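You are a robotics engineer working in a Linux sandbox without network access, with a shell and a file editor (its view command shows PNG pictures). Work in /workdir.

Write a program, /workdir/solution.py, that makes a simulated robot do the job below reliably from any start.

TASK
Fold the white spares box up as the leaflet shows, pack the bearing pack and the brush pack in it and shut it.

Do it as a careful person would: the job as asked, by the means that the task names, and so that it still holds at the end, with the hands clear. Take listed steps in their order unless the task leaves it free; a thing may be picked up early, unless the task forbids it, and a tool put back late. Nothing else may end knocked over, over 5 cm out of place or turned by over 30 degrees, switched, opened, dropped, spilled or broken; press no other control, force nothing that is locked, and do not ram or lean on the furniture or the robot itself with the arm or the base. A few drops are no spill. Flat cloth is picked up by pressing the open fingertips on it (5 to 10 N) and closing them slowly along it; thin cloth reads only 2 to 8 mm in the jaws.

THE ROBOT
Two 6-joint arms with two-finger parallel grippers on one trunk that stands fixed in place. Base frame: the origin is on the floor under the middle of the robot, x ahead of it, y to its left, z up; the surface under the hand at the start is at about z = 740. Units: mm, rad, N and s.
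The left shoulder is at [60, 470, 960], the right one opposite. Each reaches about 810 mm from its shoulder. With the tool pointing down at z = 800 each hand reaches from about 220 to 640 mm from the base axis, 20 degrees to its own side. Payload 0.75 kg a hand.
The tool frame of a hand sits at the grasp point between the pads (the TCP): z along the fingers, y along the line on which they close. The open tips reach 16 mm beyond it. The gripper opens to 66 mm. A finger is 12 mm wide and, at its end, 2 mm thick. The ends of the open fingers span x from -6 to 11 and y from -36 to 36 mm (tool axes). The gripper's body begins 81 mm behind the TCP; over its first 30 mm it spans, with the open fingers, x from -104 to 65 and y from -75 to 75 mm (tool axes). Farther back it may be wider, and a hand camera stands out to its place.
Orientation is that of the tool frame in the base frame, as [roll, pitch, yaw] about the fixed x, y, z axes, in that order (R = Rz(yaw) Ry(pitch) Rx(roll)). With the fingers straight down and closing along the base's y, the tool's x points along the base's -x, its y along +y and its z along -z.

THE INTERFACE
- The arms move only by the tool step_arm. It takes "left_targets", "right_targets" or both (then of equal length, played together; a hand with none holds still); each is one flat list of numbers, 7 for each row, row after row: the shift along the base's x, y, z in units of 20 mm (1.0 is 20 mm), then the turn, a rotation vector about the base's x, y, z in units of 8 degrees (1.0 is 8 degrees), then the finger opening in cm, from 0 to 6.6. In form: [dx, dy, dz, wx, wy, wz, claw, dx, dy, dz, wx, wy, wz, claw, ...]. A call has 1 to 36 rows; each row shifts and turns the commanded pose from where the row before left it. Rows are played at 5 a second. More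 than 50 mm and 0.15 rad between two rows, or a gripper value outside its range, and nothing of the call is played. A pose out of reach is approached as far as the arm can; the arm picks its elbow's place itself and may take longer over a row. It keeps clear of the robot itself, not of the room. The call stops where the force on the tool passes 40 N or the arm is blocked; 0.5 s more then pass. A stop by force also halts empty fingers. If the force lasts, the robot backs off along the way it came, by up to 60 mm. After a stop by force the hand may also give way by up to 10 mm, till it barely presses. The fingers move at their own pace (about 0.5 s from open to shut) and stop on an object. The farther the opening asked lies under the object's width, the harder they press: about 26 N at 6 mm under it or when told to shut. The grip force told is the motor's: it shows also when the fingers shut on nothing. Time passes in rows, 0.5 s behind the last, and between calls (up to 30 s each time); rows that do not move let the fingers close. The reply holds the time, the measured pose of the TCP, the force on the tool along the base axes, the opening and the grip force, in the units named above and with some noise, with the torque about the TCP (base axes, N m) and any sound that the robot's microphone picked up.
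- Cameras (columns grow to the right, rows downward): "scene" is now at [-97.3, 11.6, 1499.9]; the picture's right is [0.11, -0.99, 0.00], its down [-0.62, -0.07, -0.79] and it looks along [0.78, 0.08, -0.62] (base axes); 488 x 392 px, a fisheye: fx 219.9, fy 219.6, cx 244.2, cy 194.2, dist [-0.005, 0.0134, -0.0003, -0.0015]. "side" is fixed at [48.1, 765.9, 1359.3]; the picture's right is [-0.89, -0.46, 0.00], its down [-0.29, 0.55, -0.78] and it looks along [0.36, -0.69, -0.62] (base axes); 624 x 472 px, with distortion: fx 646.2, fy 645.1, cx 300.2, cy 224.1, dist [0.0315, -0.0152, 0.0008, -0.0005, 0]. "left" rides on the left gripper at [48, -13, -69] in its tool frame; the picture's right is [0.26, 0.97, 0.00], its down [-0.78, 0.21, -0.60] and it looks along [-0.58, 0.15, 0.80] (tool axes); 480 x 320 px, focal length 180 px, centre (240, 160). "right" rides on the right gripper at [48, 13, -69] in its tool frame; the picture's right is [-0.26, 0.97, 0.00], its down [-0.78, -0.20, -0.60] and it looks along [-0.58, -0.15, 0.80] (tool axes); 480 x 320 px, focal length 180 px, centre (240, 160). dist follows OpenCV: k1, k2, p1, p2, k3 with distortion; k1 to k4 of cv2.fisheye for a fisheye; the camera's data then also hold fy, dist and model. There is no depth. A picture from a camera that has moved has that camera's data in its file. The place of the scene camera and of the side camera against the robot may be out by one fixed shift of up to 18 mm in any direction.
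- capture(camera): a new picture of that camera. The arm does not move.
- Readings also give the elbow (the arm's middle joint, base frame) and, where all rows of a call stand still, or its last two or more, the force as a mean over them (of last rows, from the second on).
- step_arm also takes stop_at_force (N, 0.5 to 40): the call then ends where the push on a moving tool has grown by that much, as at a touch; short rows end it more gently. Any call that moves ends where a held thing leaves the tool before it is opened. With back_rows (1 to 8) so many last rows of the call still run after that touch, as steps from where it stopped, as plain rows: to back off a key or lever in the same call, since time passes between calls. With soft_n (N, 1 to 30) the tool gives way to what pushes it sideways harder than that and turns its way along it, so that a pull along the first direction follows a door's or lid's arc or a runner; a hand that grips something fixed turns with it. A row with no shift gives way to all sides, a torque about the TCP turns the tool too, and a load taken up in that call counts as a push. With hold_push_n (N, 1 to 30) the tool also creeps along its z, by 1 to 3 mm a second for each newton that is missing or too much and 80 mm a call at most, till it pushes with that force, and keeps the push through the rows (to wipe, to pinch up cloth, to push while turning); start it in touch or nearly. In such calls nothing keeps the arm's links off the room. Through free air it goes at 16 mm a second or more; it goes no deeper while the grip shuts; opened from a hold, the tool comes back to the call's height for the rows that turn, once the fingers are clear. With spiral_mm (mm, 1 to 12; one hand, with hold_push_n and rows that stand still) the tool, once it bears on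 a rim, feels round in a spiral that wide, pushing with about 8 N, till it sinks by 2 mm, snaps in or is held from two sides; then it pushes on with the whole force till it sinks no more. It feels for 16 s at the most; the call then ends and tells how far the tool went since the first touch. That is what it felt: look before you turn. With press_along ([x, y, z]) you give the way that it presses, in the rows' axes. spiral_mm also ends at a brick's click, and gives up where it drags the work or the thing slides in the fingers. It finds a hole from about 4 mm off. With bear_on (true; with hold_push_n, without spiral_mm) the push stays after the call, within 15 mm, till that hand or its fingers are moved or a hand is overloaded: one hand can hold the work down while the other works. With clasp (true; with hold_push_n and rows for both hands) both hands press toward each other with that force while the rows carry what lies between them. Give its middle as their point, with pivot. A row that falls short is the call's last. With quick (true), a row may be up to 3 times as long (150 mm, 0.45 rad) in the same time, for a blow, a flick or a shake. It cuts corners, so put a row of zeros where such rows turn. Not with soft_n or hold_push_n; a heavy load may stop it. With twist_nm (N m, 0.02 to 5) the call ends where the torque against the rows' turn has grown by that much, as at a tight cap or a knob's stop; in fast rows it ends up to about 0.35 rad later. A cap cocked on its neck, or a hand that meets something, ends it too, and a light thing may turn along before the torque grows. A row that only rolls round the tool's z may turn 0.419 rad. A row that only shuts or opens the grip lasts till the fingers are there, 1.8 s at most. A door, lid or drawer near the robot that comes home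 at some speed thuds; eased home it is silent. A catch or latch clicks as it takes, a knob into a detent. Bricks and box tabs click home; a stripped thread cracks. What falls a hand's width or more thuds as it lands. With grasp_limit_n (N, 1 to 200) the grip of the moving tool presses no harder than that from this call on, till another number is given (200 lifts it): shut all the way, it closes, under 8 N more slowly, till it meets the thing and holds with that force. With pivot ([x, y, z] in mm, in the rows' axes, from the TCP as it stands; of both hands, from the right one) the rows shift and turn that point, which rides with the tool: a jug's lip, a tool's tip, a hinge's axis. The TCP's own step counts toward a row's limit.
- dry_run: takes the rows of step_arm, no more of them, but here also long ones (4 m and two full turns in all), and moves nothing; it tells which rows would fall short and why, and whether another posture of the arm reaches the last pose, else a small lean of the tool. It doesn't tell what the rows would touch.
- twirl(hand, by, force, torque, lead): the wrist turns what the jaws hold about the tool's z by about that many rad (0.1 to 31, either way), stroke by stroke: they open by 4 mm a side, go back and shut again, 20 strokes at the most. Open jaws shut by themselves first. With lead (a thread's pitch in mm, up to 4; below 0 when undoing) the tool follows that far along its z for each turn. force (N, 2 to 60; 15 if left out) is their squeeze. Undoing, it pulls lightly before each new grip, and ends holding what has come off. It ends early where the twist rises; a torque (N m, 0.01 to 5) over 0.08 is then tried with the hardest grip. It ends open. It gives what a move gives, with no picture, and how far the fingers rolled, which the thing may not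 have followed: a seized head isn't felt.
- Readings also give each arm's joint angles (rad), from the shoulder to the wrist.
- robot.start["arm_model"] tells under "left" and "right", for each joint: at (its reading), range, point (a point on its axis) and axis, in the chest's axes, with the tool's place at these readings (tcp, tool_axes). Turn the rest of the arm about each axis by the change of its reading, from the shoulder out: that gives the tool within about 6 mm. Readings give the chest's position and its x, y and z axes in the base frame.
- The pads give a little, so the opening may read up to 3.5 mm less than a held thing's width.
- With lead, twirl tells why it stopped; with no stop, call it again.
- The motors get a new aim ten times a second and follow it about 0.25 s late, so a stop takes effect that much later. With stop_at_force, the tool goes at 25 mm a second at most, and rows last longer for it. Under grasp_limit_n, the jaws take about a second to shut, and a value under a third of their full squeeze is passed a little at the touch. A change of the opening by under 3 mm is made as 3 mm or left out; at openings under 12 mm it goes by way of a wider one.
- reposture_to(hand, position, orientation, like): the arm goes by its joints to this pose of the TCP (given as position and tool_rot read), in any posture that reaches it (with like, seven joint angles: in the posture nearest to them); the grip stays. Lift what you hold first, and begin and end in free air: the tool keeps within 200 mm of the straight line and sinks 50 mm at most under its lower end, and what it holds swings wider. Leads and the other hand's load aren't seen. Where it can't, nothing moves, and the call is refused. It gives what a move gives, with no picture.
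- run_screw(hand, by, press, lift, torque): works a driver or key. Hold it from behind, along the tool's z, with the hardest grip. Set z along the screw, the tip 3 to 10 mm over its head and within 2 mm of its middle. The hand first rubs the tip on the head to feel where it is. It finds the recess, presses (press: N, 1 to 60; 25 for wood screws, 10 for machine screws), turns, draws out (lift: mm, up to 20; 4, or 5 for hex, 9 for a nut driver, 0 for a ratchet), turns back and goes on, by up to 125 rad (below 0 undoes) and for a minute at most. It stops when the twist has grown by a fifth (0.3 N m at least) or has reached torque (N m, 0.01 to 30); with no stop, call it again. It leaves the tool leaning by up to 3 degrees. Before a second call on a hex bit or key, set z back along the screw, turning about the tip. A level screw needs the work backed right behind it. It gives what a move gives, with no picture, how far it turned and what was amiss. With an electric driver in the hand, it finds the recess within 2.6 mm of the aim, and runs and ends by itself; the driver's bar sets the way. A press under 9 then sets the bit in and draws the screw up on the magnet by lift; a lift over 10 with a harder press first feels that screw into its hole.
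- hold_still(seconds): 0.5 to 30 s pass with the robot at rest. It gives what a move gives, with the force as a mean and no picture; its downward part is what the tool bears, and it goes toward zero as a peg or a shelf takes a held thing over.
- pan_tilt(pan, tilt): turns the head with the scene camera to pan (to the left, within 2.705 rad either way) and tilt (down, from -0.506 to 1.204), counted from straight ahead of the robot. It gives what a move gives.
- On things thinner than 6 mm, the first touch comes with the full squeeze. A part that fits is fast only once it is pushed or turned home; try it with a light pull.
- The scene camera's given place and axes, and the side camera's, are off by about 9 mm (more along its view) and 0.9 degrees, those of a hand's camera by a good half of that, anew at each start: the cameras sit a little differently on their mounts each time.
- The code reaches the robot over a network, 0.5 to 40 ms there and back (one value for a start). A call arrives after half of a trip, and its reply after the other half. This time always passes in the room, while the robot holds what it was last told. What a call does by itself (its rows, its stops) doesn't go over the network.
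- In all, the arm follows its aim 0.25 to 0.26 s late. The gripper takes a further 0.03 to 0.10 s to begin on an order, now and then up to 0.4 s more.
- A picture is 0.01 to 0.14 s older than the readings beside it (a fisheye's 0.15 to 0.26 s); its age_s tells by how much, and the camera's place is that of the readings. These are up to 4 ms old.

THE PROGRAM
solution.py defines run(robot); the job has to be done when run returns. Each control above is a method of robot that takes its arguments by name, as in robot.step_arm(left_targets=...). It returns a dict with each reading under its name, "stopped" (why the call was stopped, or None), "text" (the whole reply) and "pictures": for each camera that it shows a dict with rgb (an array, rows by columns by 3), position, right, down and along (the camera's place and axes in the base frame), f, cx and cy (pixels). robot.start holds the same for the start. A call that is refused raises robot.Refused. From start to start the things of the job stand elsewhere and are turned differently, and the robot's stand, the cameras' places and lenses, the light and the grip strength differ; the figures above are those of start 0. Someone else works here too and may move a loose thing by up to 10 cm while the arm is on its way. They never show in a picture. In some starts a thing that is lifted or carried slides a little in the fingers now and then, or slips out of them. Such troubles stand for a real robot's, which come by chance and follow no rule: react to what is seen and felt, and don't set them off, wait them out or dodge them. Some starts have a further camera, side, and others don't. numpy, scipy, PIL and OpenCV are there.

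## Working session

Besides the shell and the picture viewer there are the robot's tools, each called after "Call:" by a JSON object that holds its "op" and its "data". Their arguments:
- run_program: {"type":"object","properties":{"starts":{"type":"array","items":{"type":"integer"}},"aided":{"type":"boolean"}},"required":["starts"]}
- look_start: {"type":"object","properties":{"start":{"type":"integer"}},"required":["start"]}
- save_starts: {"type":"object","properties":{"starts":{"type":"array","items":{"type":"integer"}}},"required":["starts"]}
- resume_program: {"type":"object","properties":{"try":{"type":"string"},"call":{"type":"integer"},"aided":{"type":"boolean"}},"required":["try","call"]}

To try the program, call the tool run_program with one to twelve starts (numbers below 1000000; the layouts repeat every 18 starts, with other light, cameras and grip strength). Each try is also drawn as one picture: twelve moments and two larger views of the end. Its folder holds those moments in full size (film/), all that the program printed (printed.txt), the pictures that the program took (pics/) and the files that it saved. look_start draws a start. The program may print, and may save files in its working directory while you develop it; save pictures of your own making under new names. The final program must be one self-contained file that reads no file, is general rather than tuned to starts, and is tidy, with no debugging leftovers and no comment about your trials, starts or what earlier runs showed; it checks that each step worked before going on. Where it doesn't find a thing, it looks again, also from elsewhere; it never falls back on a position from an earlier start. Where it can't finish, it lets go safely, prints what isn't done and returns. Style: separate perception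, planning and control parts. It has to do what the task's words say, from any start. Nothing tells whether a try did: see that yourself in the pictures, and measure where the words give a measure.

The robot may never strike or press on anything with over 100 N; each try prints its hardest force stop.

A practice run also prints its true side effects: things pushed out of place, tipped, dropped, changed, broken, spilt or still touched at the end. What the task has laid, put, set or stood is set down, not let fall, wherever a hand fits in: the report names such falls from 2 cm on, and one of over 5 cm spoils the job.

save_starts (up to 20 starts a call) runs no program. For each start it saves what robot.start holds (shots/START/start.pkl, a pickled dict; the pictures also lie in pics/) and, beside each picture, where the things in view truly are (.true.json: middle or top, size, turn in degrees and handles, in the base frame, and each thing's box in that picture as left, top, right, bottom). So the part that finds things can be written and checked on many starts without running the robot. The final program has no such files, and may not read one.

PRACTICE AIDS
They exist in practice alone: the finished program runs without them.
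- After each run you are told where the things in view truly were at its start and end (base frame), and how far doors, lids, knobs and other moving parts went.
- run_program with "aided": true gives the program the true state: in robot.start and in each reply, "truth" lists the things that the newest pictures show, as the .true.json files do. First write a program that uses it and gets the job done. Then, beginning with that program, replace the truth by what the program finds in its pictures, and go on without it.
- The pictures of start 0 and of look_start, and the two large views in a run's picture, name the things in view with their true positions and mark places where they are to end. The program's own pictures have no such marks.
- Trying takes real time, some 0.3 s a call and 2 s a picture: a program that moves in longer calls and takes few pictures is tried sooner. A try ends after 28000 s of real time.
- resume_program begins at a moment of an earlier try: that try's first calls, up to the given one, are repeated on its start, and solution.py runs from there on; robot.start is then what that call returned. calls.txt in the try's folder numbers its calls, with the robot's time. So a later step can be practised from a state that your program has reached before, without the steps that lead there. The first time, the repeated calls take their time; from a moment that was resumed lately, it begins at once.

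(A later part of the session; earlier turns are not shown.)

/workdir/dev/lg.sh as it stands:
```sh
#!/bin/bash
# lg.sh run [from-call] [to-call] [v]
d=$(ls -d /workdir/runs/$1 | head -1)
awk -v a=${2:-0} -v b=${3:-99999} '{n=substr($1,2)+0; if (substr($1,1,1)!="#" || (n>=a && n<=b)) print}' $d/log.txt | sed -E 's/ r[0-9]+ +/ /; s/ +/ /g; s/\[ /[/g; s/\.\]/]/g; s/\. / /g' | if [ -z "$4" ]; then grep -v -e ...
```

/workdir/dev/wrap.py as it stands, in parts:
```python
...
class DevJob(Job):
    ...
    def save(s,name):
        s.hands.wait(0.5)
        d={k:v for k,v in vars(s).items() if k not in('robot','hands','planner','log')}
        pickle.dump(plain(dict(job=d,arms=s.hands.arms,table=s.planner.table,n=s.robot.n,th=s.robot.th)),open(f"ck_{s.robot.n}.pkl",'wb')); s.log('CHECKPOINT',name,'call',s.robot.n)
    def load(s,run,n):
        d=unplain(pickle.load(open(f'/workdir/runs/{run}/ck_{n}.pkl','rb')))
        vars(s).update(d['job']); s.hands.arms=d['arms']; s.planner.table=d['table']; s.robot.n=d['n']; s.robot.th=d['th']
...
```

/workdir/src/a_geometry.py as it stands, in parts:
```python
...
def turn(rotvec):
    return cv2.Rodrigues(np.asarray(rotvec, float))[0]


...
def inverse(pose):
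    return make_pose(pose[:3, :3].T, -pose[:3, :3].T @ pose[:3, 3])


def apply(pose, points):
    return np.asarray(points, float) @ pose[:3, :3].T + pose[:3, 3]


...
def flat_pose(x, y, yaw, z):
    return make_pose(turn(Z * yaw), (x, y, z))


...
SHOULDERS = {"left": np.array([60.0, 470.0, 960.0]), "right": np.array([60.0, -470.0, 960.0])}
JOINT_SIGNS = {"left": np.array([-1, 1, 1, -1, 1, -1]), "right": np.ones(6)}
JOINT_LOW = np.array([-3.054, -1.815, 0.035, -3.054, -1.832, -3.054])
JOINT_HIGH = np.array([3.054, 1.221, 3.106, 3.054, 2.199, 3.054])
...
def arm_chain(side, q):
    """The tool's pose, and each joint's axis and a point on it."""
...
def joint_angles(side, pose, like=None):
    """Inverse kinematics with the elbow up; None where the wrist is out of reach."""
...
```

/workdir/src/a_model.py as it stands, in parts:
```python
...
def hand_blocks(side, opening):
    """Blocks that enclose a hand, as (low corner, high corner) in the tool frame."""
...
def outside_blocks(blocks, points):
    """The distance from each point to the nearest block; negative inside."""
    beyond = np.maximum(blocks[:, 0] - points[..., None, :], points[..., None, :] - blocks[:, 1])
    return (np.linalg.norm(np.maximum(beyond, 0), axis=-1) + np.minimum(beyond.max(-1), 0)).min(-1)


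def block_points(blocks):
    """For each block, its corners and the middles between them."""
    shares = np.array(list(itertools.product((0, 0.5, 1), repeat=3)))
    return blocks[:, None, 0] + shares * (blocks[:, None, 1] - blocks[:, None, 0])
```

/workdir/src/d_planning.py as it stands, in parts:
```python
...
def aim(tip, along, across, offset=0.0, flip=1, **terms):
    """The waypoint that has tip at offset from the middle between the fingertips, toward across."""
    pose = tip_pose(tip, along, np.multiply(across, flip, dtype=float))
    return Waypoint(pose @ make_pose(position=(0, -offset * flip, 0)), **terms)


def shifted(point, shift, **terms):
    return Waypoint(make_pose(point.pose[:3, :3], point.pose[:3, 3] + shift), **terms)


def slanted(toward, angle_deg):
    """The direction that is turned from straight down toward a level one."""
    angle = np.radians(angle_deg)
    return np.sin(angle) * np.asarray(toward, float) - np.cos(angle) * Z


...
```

```bash
cd /workdir && f() { bash dev/lg.sh $1 $2 $3 v | grep -v " fit " | grep '^#' | sed -E 's/ (LB|RB|LF|RF|R)=[0-9]+//g' | cut -c1-190; }; f 049_start34 305 320; echo; f 049_start29 345 362
```

```text
#305 t570 !! stopped in row 1 (right hand): the held thing left the tool; the commanded pose is now the measured one
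#305 t570 TOUCH r tip[36.9 -72.9 24.7] lag[0 0 0] F[-1 -2 -1] w18.9 | L=91 F=90 I=125 T=38 STOPPED
#306 t571 TOUCH r tip[36.9 -73.4 24.8] lag[-5.1 3.6 -3.2] F[2 7 -2] w18.9 | L=91 F=90 I=125 T=38 
#307 t574 TOUCH r tip[37.7 -76.5 22.4] lag[-4.3 1.7 -3.6] F[0 5 -3] w13.3 | L=90 F=90 I=124 T=48 
#308 t576 TOUCH r tip[38.5 -77.1 22.9] lag[-3.5 1.1 -3.1] F[-1 1 -3] w11.8 | L=90 F=90 I=123 T=51 
#309 t578 TOUCH l tip[-78.4 19.8 32 ] lag[3.5 -6.6 4 ] F[3 -2 -2] w29.6 | L=90 F=90 I=122 T=52 
#310 t580 free l tip[-73 13.5 129.6] lag[8.5 -11.5 21.6] F[0 1 -4] w29.6 | 
#311 t582 free l tip[-108.7 24 139.1] lag[1.3 -6 9.1] F[-2 6 -0] w0.0 | 
#312 t584 !! left hand out of reach, approached as far as the arm can: row 4 (row 4: the arm would meet the other arm; short by 7.0 mm and 0.0 rad)
#312 t584 free l tip[-80.3 -71.8 124.3] lag[0 0 0] F[-2 8 1] w0.0 | STOPPED
#312 t584 FAIL in work : a move was stopped
#312 t584 -- let_go 
#313 t585 TOUCH l tip[-80.6 -72 124.2] lag[-0.3 -0.2 -0.1] F[-2 6 0] w0.0 | L=90 F=90 I=120 T=58 
#314 t585 !! left hand out of reach, approached as far as the arm can: row 1 (row 1: the arm would meet the other arm; short by 40.0 mm and 0.017 rad)
#314 t585 free l tip[-80.6 -72.1 124.2] lag[0 0 0] F[-2 6 -1] w0.0 | STOPPED
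#315 t586 !! left hand out of reach, approached as far as the arm can: row 1 (row 1: the arm would meet the other arm; short by 46.0 mm and 0.105 rad)
#315 t586 free l tip[-80.6 -72.2 124.2] lag[0 0 0] F[-2 5 0] w0.0 | STOPPED
#315 t586 FAIL in let_go : a move was stopped
#315 t586 FAIL in fold_front : a move was stopped
#315 t586 -- let_go 
#316 t587 TOUCH l tip[-80.6 -72.3 124.1] lag[-0 -0.1 -0.1] F[-1 5 1] w0.0 | L=90 F=90 I=120 T=58 
#317 t588 !! left hand out of reach, approached as far as the arm can: row 1 (row 1: the arm would meet the other arm; short by 40.0 mm and 0.017 rad)
#317 t588 free l tip[-80.6 -72.3 124.1] lag[0 0 0] F[-2 4 1] w0.0 | STOPPED
#318 t589 !! left hand out of reach, approached as far as the arm can: row 1 (row 1: the arm would meet the other arm; short by 45.0 mm and 0.105 rad)
#318 t589 free l tip[-80.6 -72.4 124.1] lag[0 0 0] F[-2 4 -0] w0.0 | STOPPED
#318 t589 FAIL in let_go : a move was stopped
#318 t589 wall": (0, 92), "inner wall": (8, 112)})
#318 t589 >> end (388.6,10.3,739.5,0.7) err [-6.4 5.5 -0.5 0 ] F=0/90 T=0/58 I=27/120 L=85/90/90/90/88/90/92

#345 t663 TOUCH l tip[-81.6 28.8 26.1] lag[1.4 -0.2 -1.9] F[-2 3 1] w30.2 | L=90 I=125 T=46 F=90 B=1 
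#346 t664 free l tip[-79.2 23.9 106.8] lag[2.3 -1.1 -1.2] F[-0 2 -4] w30.2 | 
#347 t667 free l tip[-112.6 29.4 129.3] lag[-2.6 -0.6 -0.7] F[-2 6 0] w0.0 | 
#348 t668 free l tip[-78.2 -76.5 119.6] lag[-1.2 0.5 1.6] F[-2 10 1] w0.0 | 
#349 t669 free l tip[-62.2 -78 80.6] lag[0.3 -0.5 0 ] F[-3 9 1] w0.0 | 
#350 t670 TOUCH r tip[45 -78 29.5] lag[3 0.2 3.5] F[4 4 -2] w8.8 | L=90 I=121 T=57 F=90 
#351 t671 free l tip[-56.7 -82.5 75.8] lag[1.3 -5 6.4] F[1 -2 2] w0.0 | 
#352 t673 TOUCH l tip[-56.6 -80.3 63.3] lag[-2.3 -2.8 2.8] F[-6 7 18] w0.0 | L=90 I=119 T=60 F=90 B=-1 
#353 t675 TOUCH l tip[-56.4 -81.1 63.1] lag[-2.5 -3.6 3.7] F[-5 3 26] w0.0 | L=90 I=118 T=61 F=90 B=-2 
#354 t676 !! heard: click, click
#354 t676 TOUCH l tip[-56.4 -80 61.2] lag[-2.8 -2.5 2.7] F[-6 12 28] w0.0 | L=90 I=100 T=81 F=90 
#355 t677 TOUCH l tip[-56.3 -80 61.1] lag[-2.7 -2.5 2.6] F[-6 8 28] w0.0 | L=90 I=100 T=81 F=90 
#356 t678 TOUCH r tip[45.6 -78.8 30.7] lag[3.6 -0.6 4.7] F[-1 -3 -2] w30.4 | L=90 I=98 T=82 F=90 LW=1 
#358 t684 !! left hand out of reach, approached as far as the arm can: row 4 (row 4: the arm would meet the other arm; short by 9.0 mm and 0.0 rad)
#358 t684 free l tip[-74.1 -77.6 102.2] lag[0 0 0] F[0 -0 -4] w0.0 | STOPPED
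#358 t684 FAIL in work : a move was stopped
#358 t684 -- let_go 
#359 t685 TOUCH l tip[-74 -77.4 103 ] lag[0.1 0.2 0.8] F[1 -0 -3] w0.0 | L=90 I=94 T=86 F=90 LW=1 
#360 t686 !! left hand out of reach, approached as far as the arm can: row 1 (row 1: the arm would meet the other arm; short by 40.0 mm and 0.017 rad)
#360 t686 free l tip[-74 -77.6 103.4] lag[0 0 0] F[-0 -1 -3] w0.0 | STOPPED
#361 t687 !! left hand out of reach, approached as far as the arm can: row 1 (row 1: the arm would meet the other arm; short by 45.0 mm and 0.105 rad)
#361 t687 free l tip[-74.3 -77.6 103.8] lag[0 0 0] F[1 -2 -2] w0.0 | STOPPED
#361 t687 FAIL in let_go : a move was stopped
#361 t687 FAIL in fold_front : a move was stopped
#361 t687 -- let_go 
#362 t688 TOUCH l tip[-74.3 -78.1 104.6] lag[0 -0.4 0.8] F[1 -2 -2] w0.0 | L=90 I=94 T=86 F=90 LW=1 
```

```bash
cd /workdir && for s in 19 24 33 35 32; do echo == $s; bash dev/lg.sh 049_start$s | grep -v " fit " | grep -e FAIL -e '!!' -e CHECKPOINT -e shift_box | cut -c1-150 | sed -E 's/CHECKPOINT/CK/; s/ call [0-9]+//; s/the commanded pose.*//' | tr '\n' ';' | cut -c1-2500; echo; done
```

```text
== 19
#36 t61 CK clear_packs;#67 t95 CK fold left side 86 10;#68 t96 CK clear_packs;#70 t96 -- shift_box ;#97 t144 CK clear_packs;#100 t146 -- shift_box ;#131 t203 CK fold right side 86 10;#169 t281 CK clear_packs;#172 t286 -- shift_box ;#197 t328 CK fold_ear left front ear 89;#219 t376 CK fold_ear right front ear 89;#241 t426 CK fold_ear left back ear 92;#263 t480 CK fold_ear right back ear 92;#264 t481 CK clear_packs;#267 t484 -- shift_box ;#298 t552 CK fold_front;#299 t554 CK clear_packs;#302 t560 -- shift_box ;#334 t622 !! stopped in row 1 (right hand): the held thing left the tool; ;#347 t643 !! heard: click, click;#358 t666 CK fold lid flap 69 7;#373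 t691 CK clear_packs;#376 t693 -- shift_box ;#424 t807 CK fold left lid wing 93 4;#425 t808 CK clear_packs;#428 t811 -- shift_box ;#453 t857 CK clear_packs;#456 t860 -- shift_box ;#543 t1047 CK fold right lid wing 93 4;#633 t1300 CK fold_back_wall;#634 t1301 CK clear_packs;#637 t1307 -- shift_box ;#678 t1413 CK pack bearing pack;#687 t1428 FAIL in carry_pack bearing pack 75.0 : the right hand doesn't hold what it should;#716 t1491 CK pack brush pack;#738 t1536 CK shut;

== 24
#35 t61 CK clear_packs;#66 t96 CK fold left side 86 10;#67 t97 CK clear_packs;#69 t97 -- shift_box ;#117 t184 CK fold right side 86 10;#155 t260 CK clear_packs;#158 t265 -- shift_box ;#183 t307 CK fold_ear left front ear 89;#205 t354 CK fold_ear right front ear 89;#227 t402 CK fold_ear left back ear 92;#249 t456 CK fold_ear right back ear 92;#250 t457 CK clear_packs;#253 t460 -- shift_box ;#284 t522 CK fold_front;#285 t523 CK clear_packs;#288 t528 -- shift_box ;#320 t591 !! stopped in row 10 (right hand): the held thing left the tool; ;#323 t597 !! stopped in row 1 (right hand): the held thing left the tool; ;#359 t655 !! heard: click, click;#370 t675 CK fold lid flap 69 7;#386 t709 CK clear_packs;#389 t711 -- shift_box ;#419 t774 CK fold left lid wing 93 4;#456 t848 CK fold right lid wing 93 4;#494 t926 CK fold_back_wall;#495 t927 CK clear_packs;#499 t937 -- shift_box ;#540 t1045 CK pack bearing pack;#563 t1091 CK pack brush pack;#587 t1146 CK shut;

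== 33
#38 t63 CK clear_packs;#69 t96 CK fold left side 86 10;#70 t97 CK clear_packs;#72 t97 -- shift_box ;#97 t137 CK clear_packs;#100 t140 -- shift_box ;#131 t204 CK fold right side 86 10;#132 t204 CK clear_packs;#135 t206 -- shift_box ;#181 t298 CK clear_packs;#185 t308 -- shift_box ;#210 t350 CK fold_ear left front ear 89;#232 t398 CK fold_ear right front ear 89;#258 t466 CK fold_ear left back ear 92;#280 t519 CK fold_ear right back ear 92;#281 t520 CK clear_packs;#284 t523 -- shift_box ;#319 t604 CK fold_front;#320 t605 CK clear_packs;#324 t615 -- shift_box ;#383 t720 !! heard: click, click;#394 t741 CK fold lid flap 69 7;#410 t775 CK clear_packs;#413 t777 -- shift_box ;#444 t840 CK fold left lid wing 93 4;#481 t915 CK fold right lid wing 93 4;#518 t995 CK fold_back_wall;#519 t996 CK clear_packs;#523 t1007 -- shift_box ;#567 t1127 CK pack bearing pack;#590 t1174 CK pack brush pack;#614 t1229 CK shut;

== 35
#35 t60 CK clear_packs;#66 t95 CK fold left side 86 10;#102 t162 CK fold right side 86 10;#103 t163 CK clear_packs;#106 t167 -- shift_box ;#152 t256 CK clear_packs;#156 t266 -- shift_box ;#181 t307 CK fold_ear left front ear 89;#203 t355 CK fold_ear right front ear 89;#229 t423 CK fold_ear left back ear 92;#251 t475 CK fold_ear right back ear 92;#252 t476 CK clear_packs;#255 t479 -- shift_box ;#285 t541 CK fold_front;#286 t542 CK clear_packs;#289 t547 -- shift_box ;#343 t643 !! heard: click, click;#354 t665 CK fold lid flap 69 7;#369 t692 CK clear_packs;#372 t698 -- shift_box ;#403 t770 CK fold left lid wing 93 4;#404 t771 CK clear_packs;#407 t776 -- shift_box ;#453 t866 CK fold right lid wing 93 4;#515 t995 CK fold_back_wall;#516 t997 CK clear_packs;#519 t1000 -- shift_box ;#560 t1106 CK pack bearing pack;#583 t1154 CK pack brush pack;#607 t1208 CK shut;

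== 32
#35 t61 CK clear_packs;#66 t96 CK fold left side 86 10;#102 t164 CK fold right side 86 10;#103 t165 CK clear_packs;#106 t169 -- shift_box ;#152 t260 CK clear_packs;#156 t271 -- shift_box ;#181 t313 CK fold_ear left front ear 89;#204 t366 CK fold_ear right front ear 89;#226 t418 CK fold_ear left back ear 92;#249 t475 CK fold_ear right back ear 92;#250 t476 CK clear_packs;#253 t479 -- shift_box ;#284 t542 CK fold_front;#285 t544 CK clear_packs;#288 t549 -- shift_box ;#320 t613 !! stopped in row 5 (right hand): the held thing left the tool; ;#321 t614 !! stopped in row 2 (right hand): the held thing left the tool; ;#338 t643 !! heard: click, click;#348 t661 CK fold lid flap 69 7;#364 t695 CK clear_packs;#367 t698 -- shift_box ;#396 t767 CK fold left lid wing 93 4;#433 t844 CK fold right lid wing 93 4;#469 t922 CK fold_back_wall;#470 t923 CK clear_packs;#474 t934 -- shift_box ;#515 t1043 CK pack bearing pack;#538 t1091 CK pack brush pack;#562 t1146 CK shut;
```

```bash
cd /workdir && cat dev/lib.py | head -60; cat > tmp/g1.py <<'E'
import sys,pickle; sys.path.insert(0,'/workdir/dev')
from lib import *
import glob
def q_of(r,side): return np.array(r[side+"_joint angles"])[[0,1,3,4,5,6]]*JOINT_SIGNS[side]
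def parts(side,q,w):
    pose,_,j=arm_chain(side,q); b=hand_blocks(side,w)
    return pose,b,apply(pose,block_points(b)),j[2]+np.linspace(0,1,31)[:,None]*(j[3]-j[2]), j[0]+np.linspace(0,1,31)[:,None]*(j[2]-j[0])
def gaps(r):
    L=parts('left',q_of(r,'left'),r['left_width']); R=parts('right',q_of(r,'right'),r['right_width'])
    o={}
    for n,(A,B) in {'L':(L,R),'R':(R,L)}.items():
        d=np.array([[outside_blocks(A[1][k:k+1],apply(inverse(A[0]),B[2][m])).min() for m in range(15)] for k in range(15)])
        o[n+'hh']=(round(d.min()),)+np.unravel_index(d.argmin(),d.shape)
        d=np.array([outside_blocks(A[1][k:k+1],apply(inverse(A[0]),B[3])) for k in range(15)])
        o[n+'hf']=(round(d.min()),)+np.unravel_index(d.argmin(),d.shape)
    o['ff']=round(np.linalg.norm(L[3][:,None]-R[3][None],axis=2).min())
    return {k:tuple(map(int,v)) if isinstance(v,tuple) else v for k,v in o.items()}
for run,ns in (('049_start18',(336,355,357)),('049_start25',(346,348)),('049_start27',(371,)),('049_start29',(348,358)),('049_start34',(312,)),('049_start26',(319,330,331))):
    rec={x[0]:x[3] for x in pickle.load(open(f'runs/{run}/rec.pkl','rb'))}
    for n in ns: print(run,n,gaps(rec[n]))
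E
python tmp/g1.py
```

```text
import glob,pickle,time,sys
for _f in sorted(glob.glob('/workdir/src/*.py')):
    exec(compile(open(_f).read(),_f,'exec'))
np.set_printoptions(suppress=True,precision=1,linewidth=200)
SHORT={'left side':'L','right side':'R','left front ear':'LF','right front ear':'RF','left back ear':'LB','right back ear':'RB','front wall':'F','wall top':'T','inner wall':'I','back wall':'B','lid':'D','left lid wing':'LW','right lid wing':'RW','lid flap':'K'}
LONG={v:k for k,v in SHORT.items()}
def unplain(o):
    if isinstance(o,dict):
        d={k:unplain(v) for k,v in o.items()}
        if '__c' in d:
            c=globals()[d.pop('__c')]; x=c.__new__(c); vars(x).update(d); return x
        return d
    if isinstance(o,list): return [unplain(v) for v in o]
    return o
def pics(run): return unplain(pickle.load(open(glob.glob(f'/workdir/runs/{run}*')[0]+'/pics.pkl','rb')))
def ck(run,n=None):
    fs=sorted(glob.glob(glob.glob(f'/workdir/runs/{run}*')[0]+f'/ck_{n or "*"}.pkl')); return unplain(pickle.load(open(fs[0],'rb')))
def pstr(P): return '-' if P is None else f"({P[0,3]:.1f},{P[1,3]:.1f},{P[2,3]:.1f},{np.degrees(yaw_of(P)):.1f})"
def mkview(p,scene_pose=None):
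    c=p['cam']
    if c=='scene': return View(p['pic'],p['scene_pose'] if scene_pose is None else scene_pose)
    a=p['arms'][c]; return View(p['pic'],true_camera_pose(c,a.q,a.calibration))
def tile(ims,cols,path='/workdir/tmp/m.png'):
    h=max(i.shape[0] for i in ims); w=max(i.shape[1] for i in ims)
    ims=[np.pad(i,((0,h-i.shape[0]),(0,w-i.shape[1]),(0,0))) for i in ims]
    while len(ims)%cols: ims.append(ims[0]*0)
    cv2.imwrite(path,np.vstack([np.hstack(ims[i:i+cols]) for i in range(0,len(ims),cols)]))
def rundir(run): return glob.glob(f'/workdir/runs/{run}')[0]
def pics(run): return unplain(pickle.load(open(rundir(run)+'/pics.pkl','rb')))
def pic(run,n): return next(p for p in pics(run) if p['n']==n)
def jobview(p):
    v=mkview(p); v.balance_on(p['box'])
    for side in SIDES:
        a=p['arms'][side]; b=hand_blocks(side,a.width); v.blank_out(apply(a.pose,block_points(b[5:] if side==p['cam'] else b)))
    return v
def trueangles(p): return {n:t['now'] for n,t in p['truth'].items() if 'now' in t}
def raw(p,sc=2,g=0.8):
    im=p['pic']['rgb'][...,::-1]; im=np.clip(255*(im/max(np.percentile(im,99.5),1))**g,0,255).astype(np.uint8)
    return cv2.resize(im,None,fx=sc,fy=sc,interpolation=cv2.INTER_CUBIC)
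def drawedges(im,e,sc=2):
    for p,a,o,l in zip(e.pixels,e.agreeing,e.opposing,e.lined):
        if np.isfinite(p).all(): cv2.circle(im,tuple(np.int32((p+.5)*sc)),2,((255,255,0) if l else (0,255,0)) if a else (0,0,255) if o else (255,0,255),-1)
    return im
049_start18 336 {'Lhh': (22, 11, 1), 'Lhf': (61, 0, 25), 'Rhh': (21, 1, 11), 'Rhf': (142, 4, 30), 'ff': 129}
049_start18 355 {'Lhh': (22, 13, 1), 'Lhf': (74, 0, 27), 'Rhh': (21, 1, 13), 'Rhf': (137, 4, 30), 'ff': 129}
049_start18 357 {'Lhh': (39, 11, 1), 'Lhf': (55, 0, 23), 'Rhh': (39, 1, 11), 'Rhf': (162, 4, 30), 'ff': 139}
049_start25 346 {'Lhh': (19, 0, 4), 'Lhf': (70, 0, 27), 'Rhh': (18, 4, 0), 'Rhf': (127, 4, 30), 'ff': 118}
049_start25 348 {'Lhh': (26, 0, 4), 'Lhf': (57, 0, 26), 'Rhh': (22, 4, 0), 'Rhf': (135, 4, 30), 'ff': 120}
049_start27 371 {'Lhh': (29, 11, 1), 'Lhf': (51, 0, 24), 'Rhh': (26, 4, 0), 'Rhf': (144, 4, 30), 'ff': 124}
049_start29 348 {'Lhh': (42, 0, 4), 'Lhf': (49, 0, 22), 'Rhh': (39, 4, 0), 'Rhf': (169, 4, 30), 'ff': 142}
049_start29 358 {'Lhh': (38, 11, 1), 'Lhf': (56, 0, 23), 'Rhh': (36, 4, 0), 'Rhf': (158, 4, 30), 'ff': 135}
049_start34 312 {'Lhh': (45, 0, 4), 'Lhf': (44, 3, 11), 'Rhh': (41, 4, 0), 'Rhf': (173, 4, 30), 'ff': 143}
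049_start26 319 {'Lhh': (51, 11, 1), 'Lhf': (54, 3, 11), 'Rhh': (50, 4, 0), 'Rhf': (176, 4, 30), 'ff': 152}
049_start26 330 {'Lhh': (-2, 0, 1), 'Lhf': (99, 4, 18), 'Rhh': (-8, 1, 0), 'Rhf': (134, 1, 30), 'ff': 144}
049_start26 331 {'Lhh': (0, 0, 1), 'Lhf': (106, 3, 15), 'Rhh': (-2, 1, 0), 'Rhf': (144, 1, 30), 'ff': 156}
```

```bash
cd /workdir && cat > tmp/g2.py <<'E'
import sys,pickle; sys.path.insert(0,'/workdir/dev')
from lib import *
def parts(side,pose,w):
    q=joint_angles(side,pose)
    if q is None: return None
    pose,_,j=arm_chain(side,q); b=hand_blocks(side,w)
    m=min(596-np.linalg.norm(j[3]-SHOULDERS[side]),100*np.minimum(q-JOINT_LOW,JOINT_HIGH-q).min()-8,100*abs(q[4])-30)
    return pose,b,apply(pose,block_points(b)).reshape(-1,3),j[2]+np.linspace(0,1,31)[:,None]*(j[3]-j[2]),m
def gaps(L,R):
    hh=min(outside_blocks(A[1],apply(inverse(A[0]),B[2])).min() for A,B in((L,R),(R,L)))
    hf=min(outside_blocks(A[1],apply(inverse(A[0]),B[3])).min() for A,B in((L,R),(R,L)))
    return round(hh),round(hf),round(L[4]),round(R[4])
for bx,by_ in ((395,10),(385,25)):
  F=flat_pose(bx,by_,0,740); print(bx,by_)
  for rl in (0,8):
    R=parts('right',F@aim((42,-78.2,26),slanted(-X,rl),Y).pose,10)
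    for lean,yaw,roll,flip in [(22,0,0,1),(22,0,0,-1),(22,0,20,1),(22,0,-20,1),(22,-20,0,1),(22,-20,20,1),(28,0,0,1),(16,0,0,1),(22,-30,0,1),(22,-30,0,-1),(22,-20,20,-1)]:
        al=slanted(turn(Z*np.radians(yaw))@X,lean); ac=turn(Z*np.radians(roll))@X
        o=[]
        for up in (0,12,20):
            L=parts('left',F@shifted(aim((-55,-80.5,62),al,ac,flip=flip),-al*up).pose,0)
            o.append(gaps(L,R) if L and R else None)
        print(rl,(lean,yaw,roll,flip),o)
E
python tmp/g2.py
```

```text
395 10
0 (22, 0, 0, 1) [(26, 73, 14, 23), (29, 67, 17, 23), (32, 64, 18, 23)]
0 (22, 0, 0, -1) [(26, 73, 7, 23), (29, 66, 7, 23), (32, 62, 7, 23)]
0 (22, 0, 20, 1) [(23, 62, 14, 23), (26, 53, 17, 23), (29, 47, 18, 23)]
0 (22, 0, -20, 1) [(19, 72, 14, 23), (23, 67, 17, 23), (26, 65, 18, 23)]
0 (22, -20, 0, 1) [(25, 73, 26, 23), (27, 67, 29, 23), (30, 63, 31, 23)]
0 (22, -20, 20, 1) [(20, 46, 26, 23), (23, 38, 29, 23), (25, 34, 31, 23)]
0 (28, 0, 0, 1) [(29, 80, 17, 23), (34, 76, 19, 23), (38, 74, 21, 23)]
0 (16, 0, 0, 1) [(17, 68, 10, 23), (19, 61, 10, 23), (21, 56, 10, 23)]
0 (22, -30, 0, 1) [(22, 67, 30, 23), (25, 61, 33, 23), (28, 57, 35, 23)]
0 (22, -30, 0, -1) [(22, 71, 5, 23), (25, 66, 4, 23), (28, 64, 4, 23)]
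0 (22, -20, 20, -1) [(20, 77, 0, 23), (23, 74, 0, 23), (25, 73, 0, 23)]
8 (22, 0, 0, 1) [(31, 84, 14, 13), (41, 79, 17, 13), (44, 74, 18, 13)]
8 (22, 0, 0, -1) [(31, 82, 7, 13), (41, 77, 7, 13), (44, 74, 7, 13)]
8 (22, 0, 20, 1) [(31, 57, 14, 13), (38, 49, 17, 13), (40, 43, 18, 13)]
8 (22, 0, -20, 1) [(31, 86, 14, 13), (36, 81, 17, 13), (39, 78, 18, 13)]
8 (22, -20, 0, 1) [(26, 74, 26, 13), (38, 69, 29, 13), (42, 66, 31, 13)]
8 (22, -20, 20, 1) [(26, 48, 26, 13), (35, 43, 29, 13), (38, 41, 31, 13)]
8 (28, 0, 0, 1) [(40, 92, 17, 13), (46, 89, 19, 13), (50, 87, 21, 13)]
8 (16, 0, 0, 1) [(23, 77, 10, 13), (35, 68, 10, 13), (38, 62, 10, 13)]
8 (22, -30, 0, 1) [(23, 69, 30, 13), (35, 65, 33, 13), (41, 63, 35, 13)]
8 (22, -30, 0, -1) [(23, 85, 5, 13), (35, 82, 4, 13), (41, 81, 4, 13)]
8 (22, -20, 20, -1) [(26, 95, 0, 13), (35, 93, 0, 13), (38, 92, 0, 13)]
385 25
0 (22, 0, 0, 1) [(26, 73, 23, 21), (29, 67, 25, 21), (32, 64, 27, 21)]
0 (22, 0, 0, -1) [(26, 73, 3, 21), (29, 66, 3, 21), (32, 62, 3, 21)]
0 (22, 0, 20, 1) [(23, 60, 23, 21), (26, 51, 25, 21), (29, 45, 27, 21)]
0 (22, 0, -20, 1) [(19, 72, 23, 21), (23, 67, 25, 21), (26, 65, 27, 21)]
0 (22, -20, 0, 1) [(25, 74, 33, 21), (27, 67, 35, 21), (30, 63, 37, 21)]
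0 (22, -20, 20, 1) [(20, 45, 33, 21), (23, 38, 35, 21), (25, 34, 37, 21)]
0 (28, 0, 0, 1) [(29, 81, 24, 21), (34, 77, 27, 21), (38, 75, 28, 21)]
0 (16, 0, 0, 1) [(17, 69, 21, 21), (19, 61, 23, 21), (21, 56, 24, 21)]
0 (22, -30, 0, 1) [(22, 67, 36, 21), (25, 61, 39, 21), (28, 58, 41, 21)]
0 (22, -30, 0, -1) [(22, 71, 2, 21), (25, 66, 1, 21), (28, 64, 1, 21)]
0 (22, -20, 20, -1) [(20, 77, 3, 21), (23, 74, 3, 21), (25, 73, 3, 21)]
8 (22, 0, 0, 1) [(31, 85, 23, 11), (41, 78, 25, 11), (44, 73, 27, 11)]
8 (22, 0, 0, -1) [(31, 83, 3, 11), (41, 77, 3, 11), (44, 75, 3, 11)]
8 (22, 0, 20, 1) [(31, 55, 23, 11), (38, 48, 25, 11), (40, 43, 27, 11)]
8 (22, 0, -20, 1) [(31, 87, 23, 11), (36, 82, 25, 11), (39, 79, 27, 11)]
8 (22, -20, 0, 1) [(26, 74, 33, 11), (38, 70, 35, 11), (42, 67, 37, 11)]
8 (22, -20, 20, 1) [(26, 48, 33, 11), (35, 44, 35, 11), (38, 44, 37, 11)]
8 (28, 0, 0, 1) [(40, 93, 24, 11), (46, 90, 27, 11), (50, 88, 28, 11)]
8 (16, 0, 0, 1) [(23, 76, 21, 11), (35, 67, 23, 11), (38, 61, 24, 11)]
8 (22, -30, 0, 1) [(23, 70, 36, 11), (35, 67, 39, 11), (41, 66, 41, 11)]
8 (22, -30, 0, -1) [(23, 86, 2, 11), (35, 83, 1, 11), (41, 82, 1, 11)]
8 (22, -20, 20, -1) [(26, 95, 3, 11), (35, 93, 3, 11), (38, 93, 3, 11)]
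```

```bash
cd /workdir && f() { bash dev/lg.sh $1 $2 $3 v | grep -v " fit " | grep '^#' | sed -E 's/ (LB|RB|LF|RF|R)=[0-9]+//g' | cut -c1-150; }; f 049_start32 305 328 | grep -e ' l tip' -e '!!'; echo; f 049_start24 305 330 | grep -e ' l tip' -e '!!'; python - <<'E'
import pickle
for run,ns in (('049_start32',range(318,324)),('049_start26',range(326,330))):
  for n,name,k,r in pickle.load(open(f'/workdir/runs/{run}/rec.pkl','rb')):
    if n in ns: print(n,list(k),r['left_position'],r['left_force'],r['right_position'],r['right_force'],r['stopped'])
E
```

```text
#305 t578 TOUCH l tip[-81.7 24.1 28.4] lag[-0.2 -0.9 0.4] F[-3 3 14] w1.9 | L=91 I=25 T=1 
#320 t613 !! stopped in row 5 (right hand): the held thing left the tool; the commanded pose is now the measured one
#321 t614 !! stopped in row 2 (right hand): the held thing left the tool; the commanded pose is now the measured one
#327 t626 TOUCH l tip[-78.9 21.5 31.5] lag[2.6 -4.1 3.5] F[1 -0 -4] w29.7 | L=92 F=90 I=121 T=58 
#328 t628 free l tip[-74 15.3 128.3] lag[7.5 -9.7 20.3] F[-0 1 -4] w29.7 | 

#305 t556 TOUCH l tip[-82.4 24 28.3] lag[-0.9 -1 0.3] F[-2 1 15] w1.9 | I=25 L=90 T=1 
#320 t591 !! stopped in row 10 (right hand): the held thing left the tool; the commanded pose is now the measured one
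#323 t597 !! stopped in row 1 (right hand): the held thing left the tool; the commanded pose is now the measured one
#327 t604 TOUCH l tip[-81.5 18.5 31.2] lag[2.2 -4.6 3.2] F[-0 0 -3] w30.0 | F=90 I=121 L=92 T=58 LW=1 
#328 t606 free l tip[-75 11.9 129 ] lag[6.5 -13.1 21 ] F[-1 1 -3] w30.0 | 
#329 t608 free l tip[-107.9 26.3 138.9] lag[2.1 -3.7 8.9] F[-1 6 0] w0.0 | 
#330 t609 free l tip[-75.8 -77.9 124.9] lag[1.2 -0.9 6.9] F[-1 9 -0] w0.0 | 
318 ['right_targets'] [305.1, 48.6, 781.0] [-1.5, 4.0, 17.4] [427.1, -54.9, 800.9] [-4.5, -4.8, 4.0] None
319 ['right_targets'] [305.1, 48.5, 780.9] [-0.6, 1.4, 14.6] [429.1, -54.3, 794.0] [-5.0, -3.4, 15.7] None
320 ['right_targets'] [305.0, 48.2, 781.0] [-1.3, 0.6, 2.1] [428.0, -53.1, 792.2] [-2.8, -3.3, -0.5] stopped in row 5 (right hand): the held thing left the tool; the commanded pose is now the measured one
321 ['right_targets'] [305.1, 48.2, 781.0] [-1.5, 1.6, 0.7] [428.0, -54.3, 790.8] [-2.5, -2.9, -0.2] stopped in row 2 (right hand): the held thing left the tool; the commanded pose is now the measured one
322 ['right_targets'] [304.7, 47.7, 781.1] [-0.7, 0.6, -0.7] [424.3, -59.2, 769.4] [-0.1, 2.9, 4.2] None
323 ['right_targets'] [303.5, 46.7, 781.3] [-0.8, -1.4, -0.5] [421.2, -63.0, 774.9] [6.1, 10.5, -2.6] None
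326 ['grasp_limit_n', 'right_targets'] [319.9, -56.6, 814.0] [-5.7, 8.0, 27.8] [425.6, -58.4, 785.9] [1.5, 0.3, -7.1] None
327 ['left_targets'] [320.0, -56.6, 814.0] [-4.6, 3.4, 27.3] [425.7, -58.5, 786.0] [0.9, -0.8, -7.7] None
328 ['right_targets'] [325.3, -55.3, 815.3] [-0.3, 1.3, 0.9] [425.5, -59.2, 786.2] [-2.7, -3.1, 0.0] stopped in row 2 (left hand): the force on the tool passed its limit at 40 N (the readings are from after the stop); the commanded pose is now the measured one
329 ['right_targets'] [325.0, -55.3, 815.2] [-0.4, 2.3, -0.6] [425.5, -59.6, 786.2] [-1.6, -3.2, -0.2] None
```

```bash
cd /workdir && f() { bash dev/lg.sh $1 $2 $3 $4 | grep -v " fit " | grep '^#' | sed -E 's/ (LB|RB|LF|RF|R|L|F|T|I)=[-0-9/]+//g; s/cpu[0-9.]+//' | cut -c1-150; }; f 049_start19 358 640 | grep -v confirm; f 049_start19 678 700 v
```

```text
#358 t666 CHECKPOINT fold lid flap 69 7 call 358
#358 t666 -- lift lid flap
#372 t689 >> look  (448.8,-23.7,740.6,-20.4) err [0.7 3.5 0.6 0.9] K=27/26
#373 t691 CHECKPOINT clear_packs call 373
#376 t693 -- shift_box 
#385 t710 >> look  (407.6,-134.3,740.6,0.6) err [4.8 -1.1 0.6 1.3] K=26/26
#423 t804 >> look  (406.2,-128.4,740.6,0.1) err [3.8 5.2 0.6 0.5] K=69/70
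#424 t807 CHECKPOINT fold left lid wing 93 4 call 424
#424 t807 -- lift left lid wing
#425 t808 CHECKPOINT clear_packs call 425
#428 t811 -- shift_box 
#438 t831 >> look  (419.2,-48.1,740.6,-9.9) err [1.2 -1.1 0.6 0.7] K=68/70
#452 t856 >> look  (419.7,-45.0,740.6,-9.2) err [1.7 3.1 0.6 1.4] K=69/70 LW=28/27
#453 t857 CHECKPOINT clear_packs call 453
#456 t860 -- shift_box 
#465 t876 >> look  (407.2,-131.1,740.6,0.7) err [4.4 0.3 0.6 1.6] K=69/70 LW=28/27
#486 t923 >> look  (408.2,-128.0,740.6,-1.3) err [4.7 3.1 0.6 0.7] K=68/69 LW=89/89
#491 t931 >> look  (409.0,-127.8,740.6,-1.2) err [5.4 3.4 0.6 0.7] K=68/69 LW=88/89
#512 t978 >> look  (406.3,-130.4,740.6,-1.3) err [3.3 -0.5 0.6 0.8] K=68/69 LW=74/101
#517 t987 >> look  (407.4,-128.0,740.6,-1.1) err [4.4 2 0.6 1 ] K=68/69 LW=74/101
#537 t1034 >> look  (405.0,-132.5,740.6,-1.4) err [2.6 -1.2 0.6 0.4] K=69/69 LW=75/103
#542 t1044 >> look  (407.2,-127.9,740.6,-1.3) err [4.8 3.4 0.6 0.5] K=68/69 LW=103/103
#543 t1047 CHECKPOINT fold right lid wing 93 4 call 543
#543 t1047 -- lift right lid wing
#558 t1075 >> look  (404.4,-126.5,740.6,0.3) err [3.7 3.1 0.6 1.4] K=68/69 LW=103/103 RW=18/17
#590 t1167 >> look  (412.2,-130.1,740.6,2.2) err [7.6 -0.7 0.6 1.1] K=68/69 LW=103/103 RW=89/89
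#599 t1203 >> look  (410.3,-126.5,740.6,1.7) err [5.7 2.9 0.6 0.7] K=68/69 LW=103/103 RW=88/89
#632 t1298 >> look  (414.4,-127.8,740.6,2.3) err [8.8 -0.2 0.6 1.2] K=68/69 LW=103/103 RW=92/101
#633 t1300 CHECKPOINT fold_back_wall call 633
#634 t1301 CHECKPOINT clear_packs call 634
#637 t1307 -- shift_box 
#678 t1413 CHECKPOINT pack bearing pack call 678
#680 t1423 free r tip[-115.6 -373.3 244.7] lag[-2 -1.3 1.2] F[5 3 1] w66.0 | 
#681 t1423 >> locate_pack bearing pack  -> (410.6,-374.5,740.0,-0.4) (414.4,-28.3,740.6,-0.1) err [2 0.9 0.6 0.4] B=39/40 K=64/62 LW=104/103 RW=99/101
#681 t1423 >> is_packed bearing pack  (414.4,-28.3,740.6,-0.1) err [2 0.9 0.6 0.4] B=39/40 K=64/62 LW=104/103 RW=99/101
#682 t1423 >> locate_pack bearing pack  -> (410.6,-374.4,740.0,-0.5) (414.4,-28.3,740.6,-0.1) err [2 0.9 0.6 0.4] B=39/40 K=64/62 LW=104/103 RW=99/101
#682 t1423 -- carry_pack bearing pack 75.0
#683 t1425 free r tip[-4.8 -346 138.3] lag[-1.6 0.2 -1.2] F[-5 -1 -1] w66.0 | 
#685 t1426 free r tip[-3.9 -345 37.7] lag[-0.2 -0.9 1.2] F[2 0 2] w66.0 | 
#686 t1427 free r tip[-5.2 -344.9 6.6] lag[-1.5 -0.8 0.2] F[1 0 2] w66.0 | 
#687 t1428 TOUCH r tip[-4.5 -344.6 4.9] lag[-0.9 -0.5 -1.6] F[0 -1 2] w0.0 | B=40 LW=103 D=1 K=62 RW=101 
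#687 t1428 FAIL in carry_pack bearing pack 75.0 : the right hand doesn't hold what it should
#687 t1428 -- let_go 
#688 t1429 TOUCH r tip[-4.8 -344.6 4.5] lag[-1.2 -0.5 -1.9] F[1 0 1] w0.0 | B=40 LW=103 D=1 K=62 RW=101 
#689 t1431 free r tip[-9.8 -344 97.7] lag[-4.8 0.6 -6.8] F[-0 0 -3] w0.0 | 
#690 t1432 free r tip[-113.4 -371.7 240.5] lag[0.2 0.2 -2.9] F[5 -0 0] w0.0 | 
#692 t1443 free r tip[-15.9 4.5 273.6] lag[-1.7 -0.6 -0.7] F[-6 -9 -4] w66.0 | 
#693 t1443 >> look  (419.7,-30.2,740.6,1.6) err [7.2 -1.1 0.6 2.2] B=39/40 D=-1/1 K=60/62 LW=104/103 RW=100/101
#695 t1453 free r tip[-130.4 -365.9 242.3] lag[-0.3 0.3 -1.2] F[4 2 2] w66.0 | 
#696 t1453 >> locate_pack bearing pack  -> (438.0,-302.9,740.0,-1.9) (419.7,-30.2,740.6,1.6) err [7.3 -1 0.6 2.1] B=39/40 D=-1/1 K=60/62 LW=104/103 RW
#696 t1453 >> is_packed bearing pack  (419.7,-30.2,740.6,1.6) err [7.3 -1 0.6 2.1] B=39/40 D=-1/1 K=60/62 LW=104/103 RW=100/101
#697 t1453 >> locate_pack bearing pack  -> (438.0,-302.8,740.0,-1.9) (419.7,-30.2,740.6,1.6) err [7.3 -1 0.6 2.1] B=39/40 D=-1/1 K=60/62 LW=104/103 RW
#697 t1453 -- carry_pack bearing pack 75.0
#698 t1455 free r tip[8.9 -274.4 137.2] lag[-1.7 -1.3 -2.2] F[-5 -2 0] w66.0 | 
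#700 t1457 free r tip[10.7 -270.5 37.3] lag[0.7 -0.3 0.9] F[2 1 1] w66.0 | 
```

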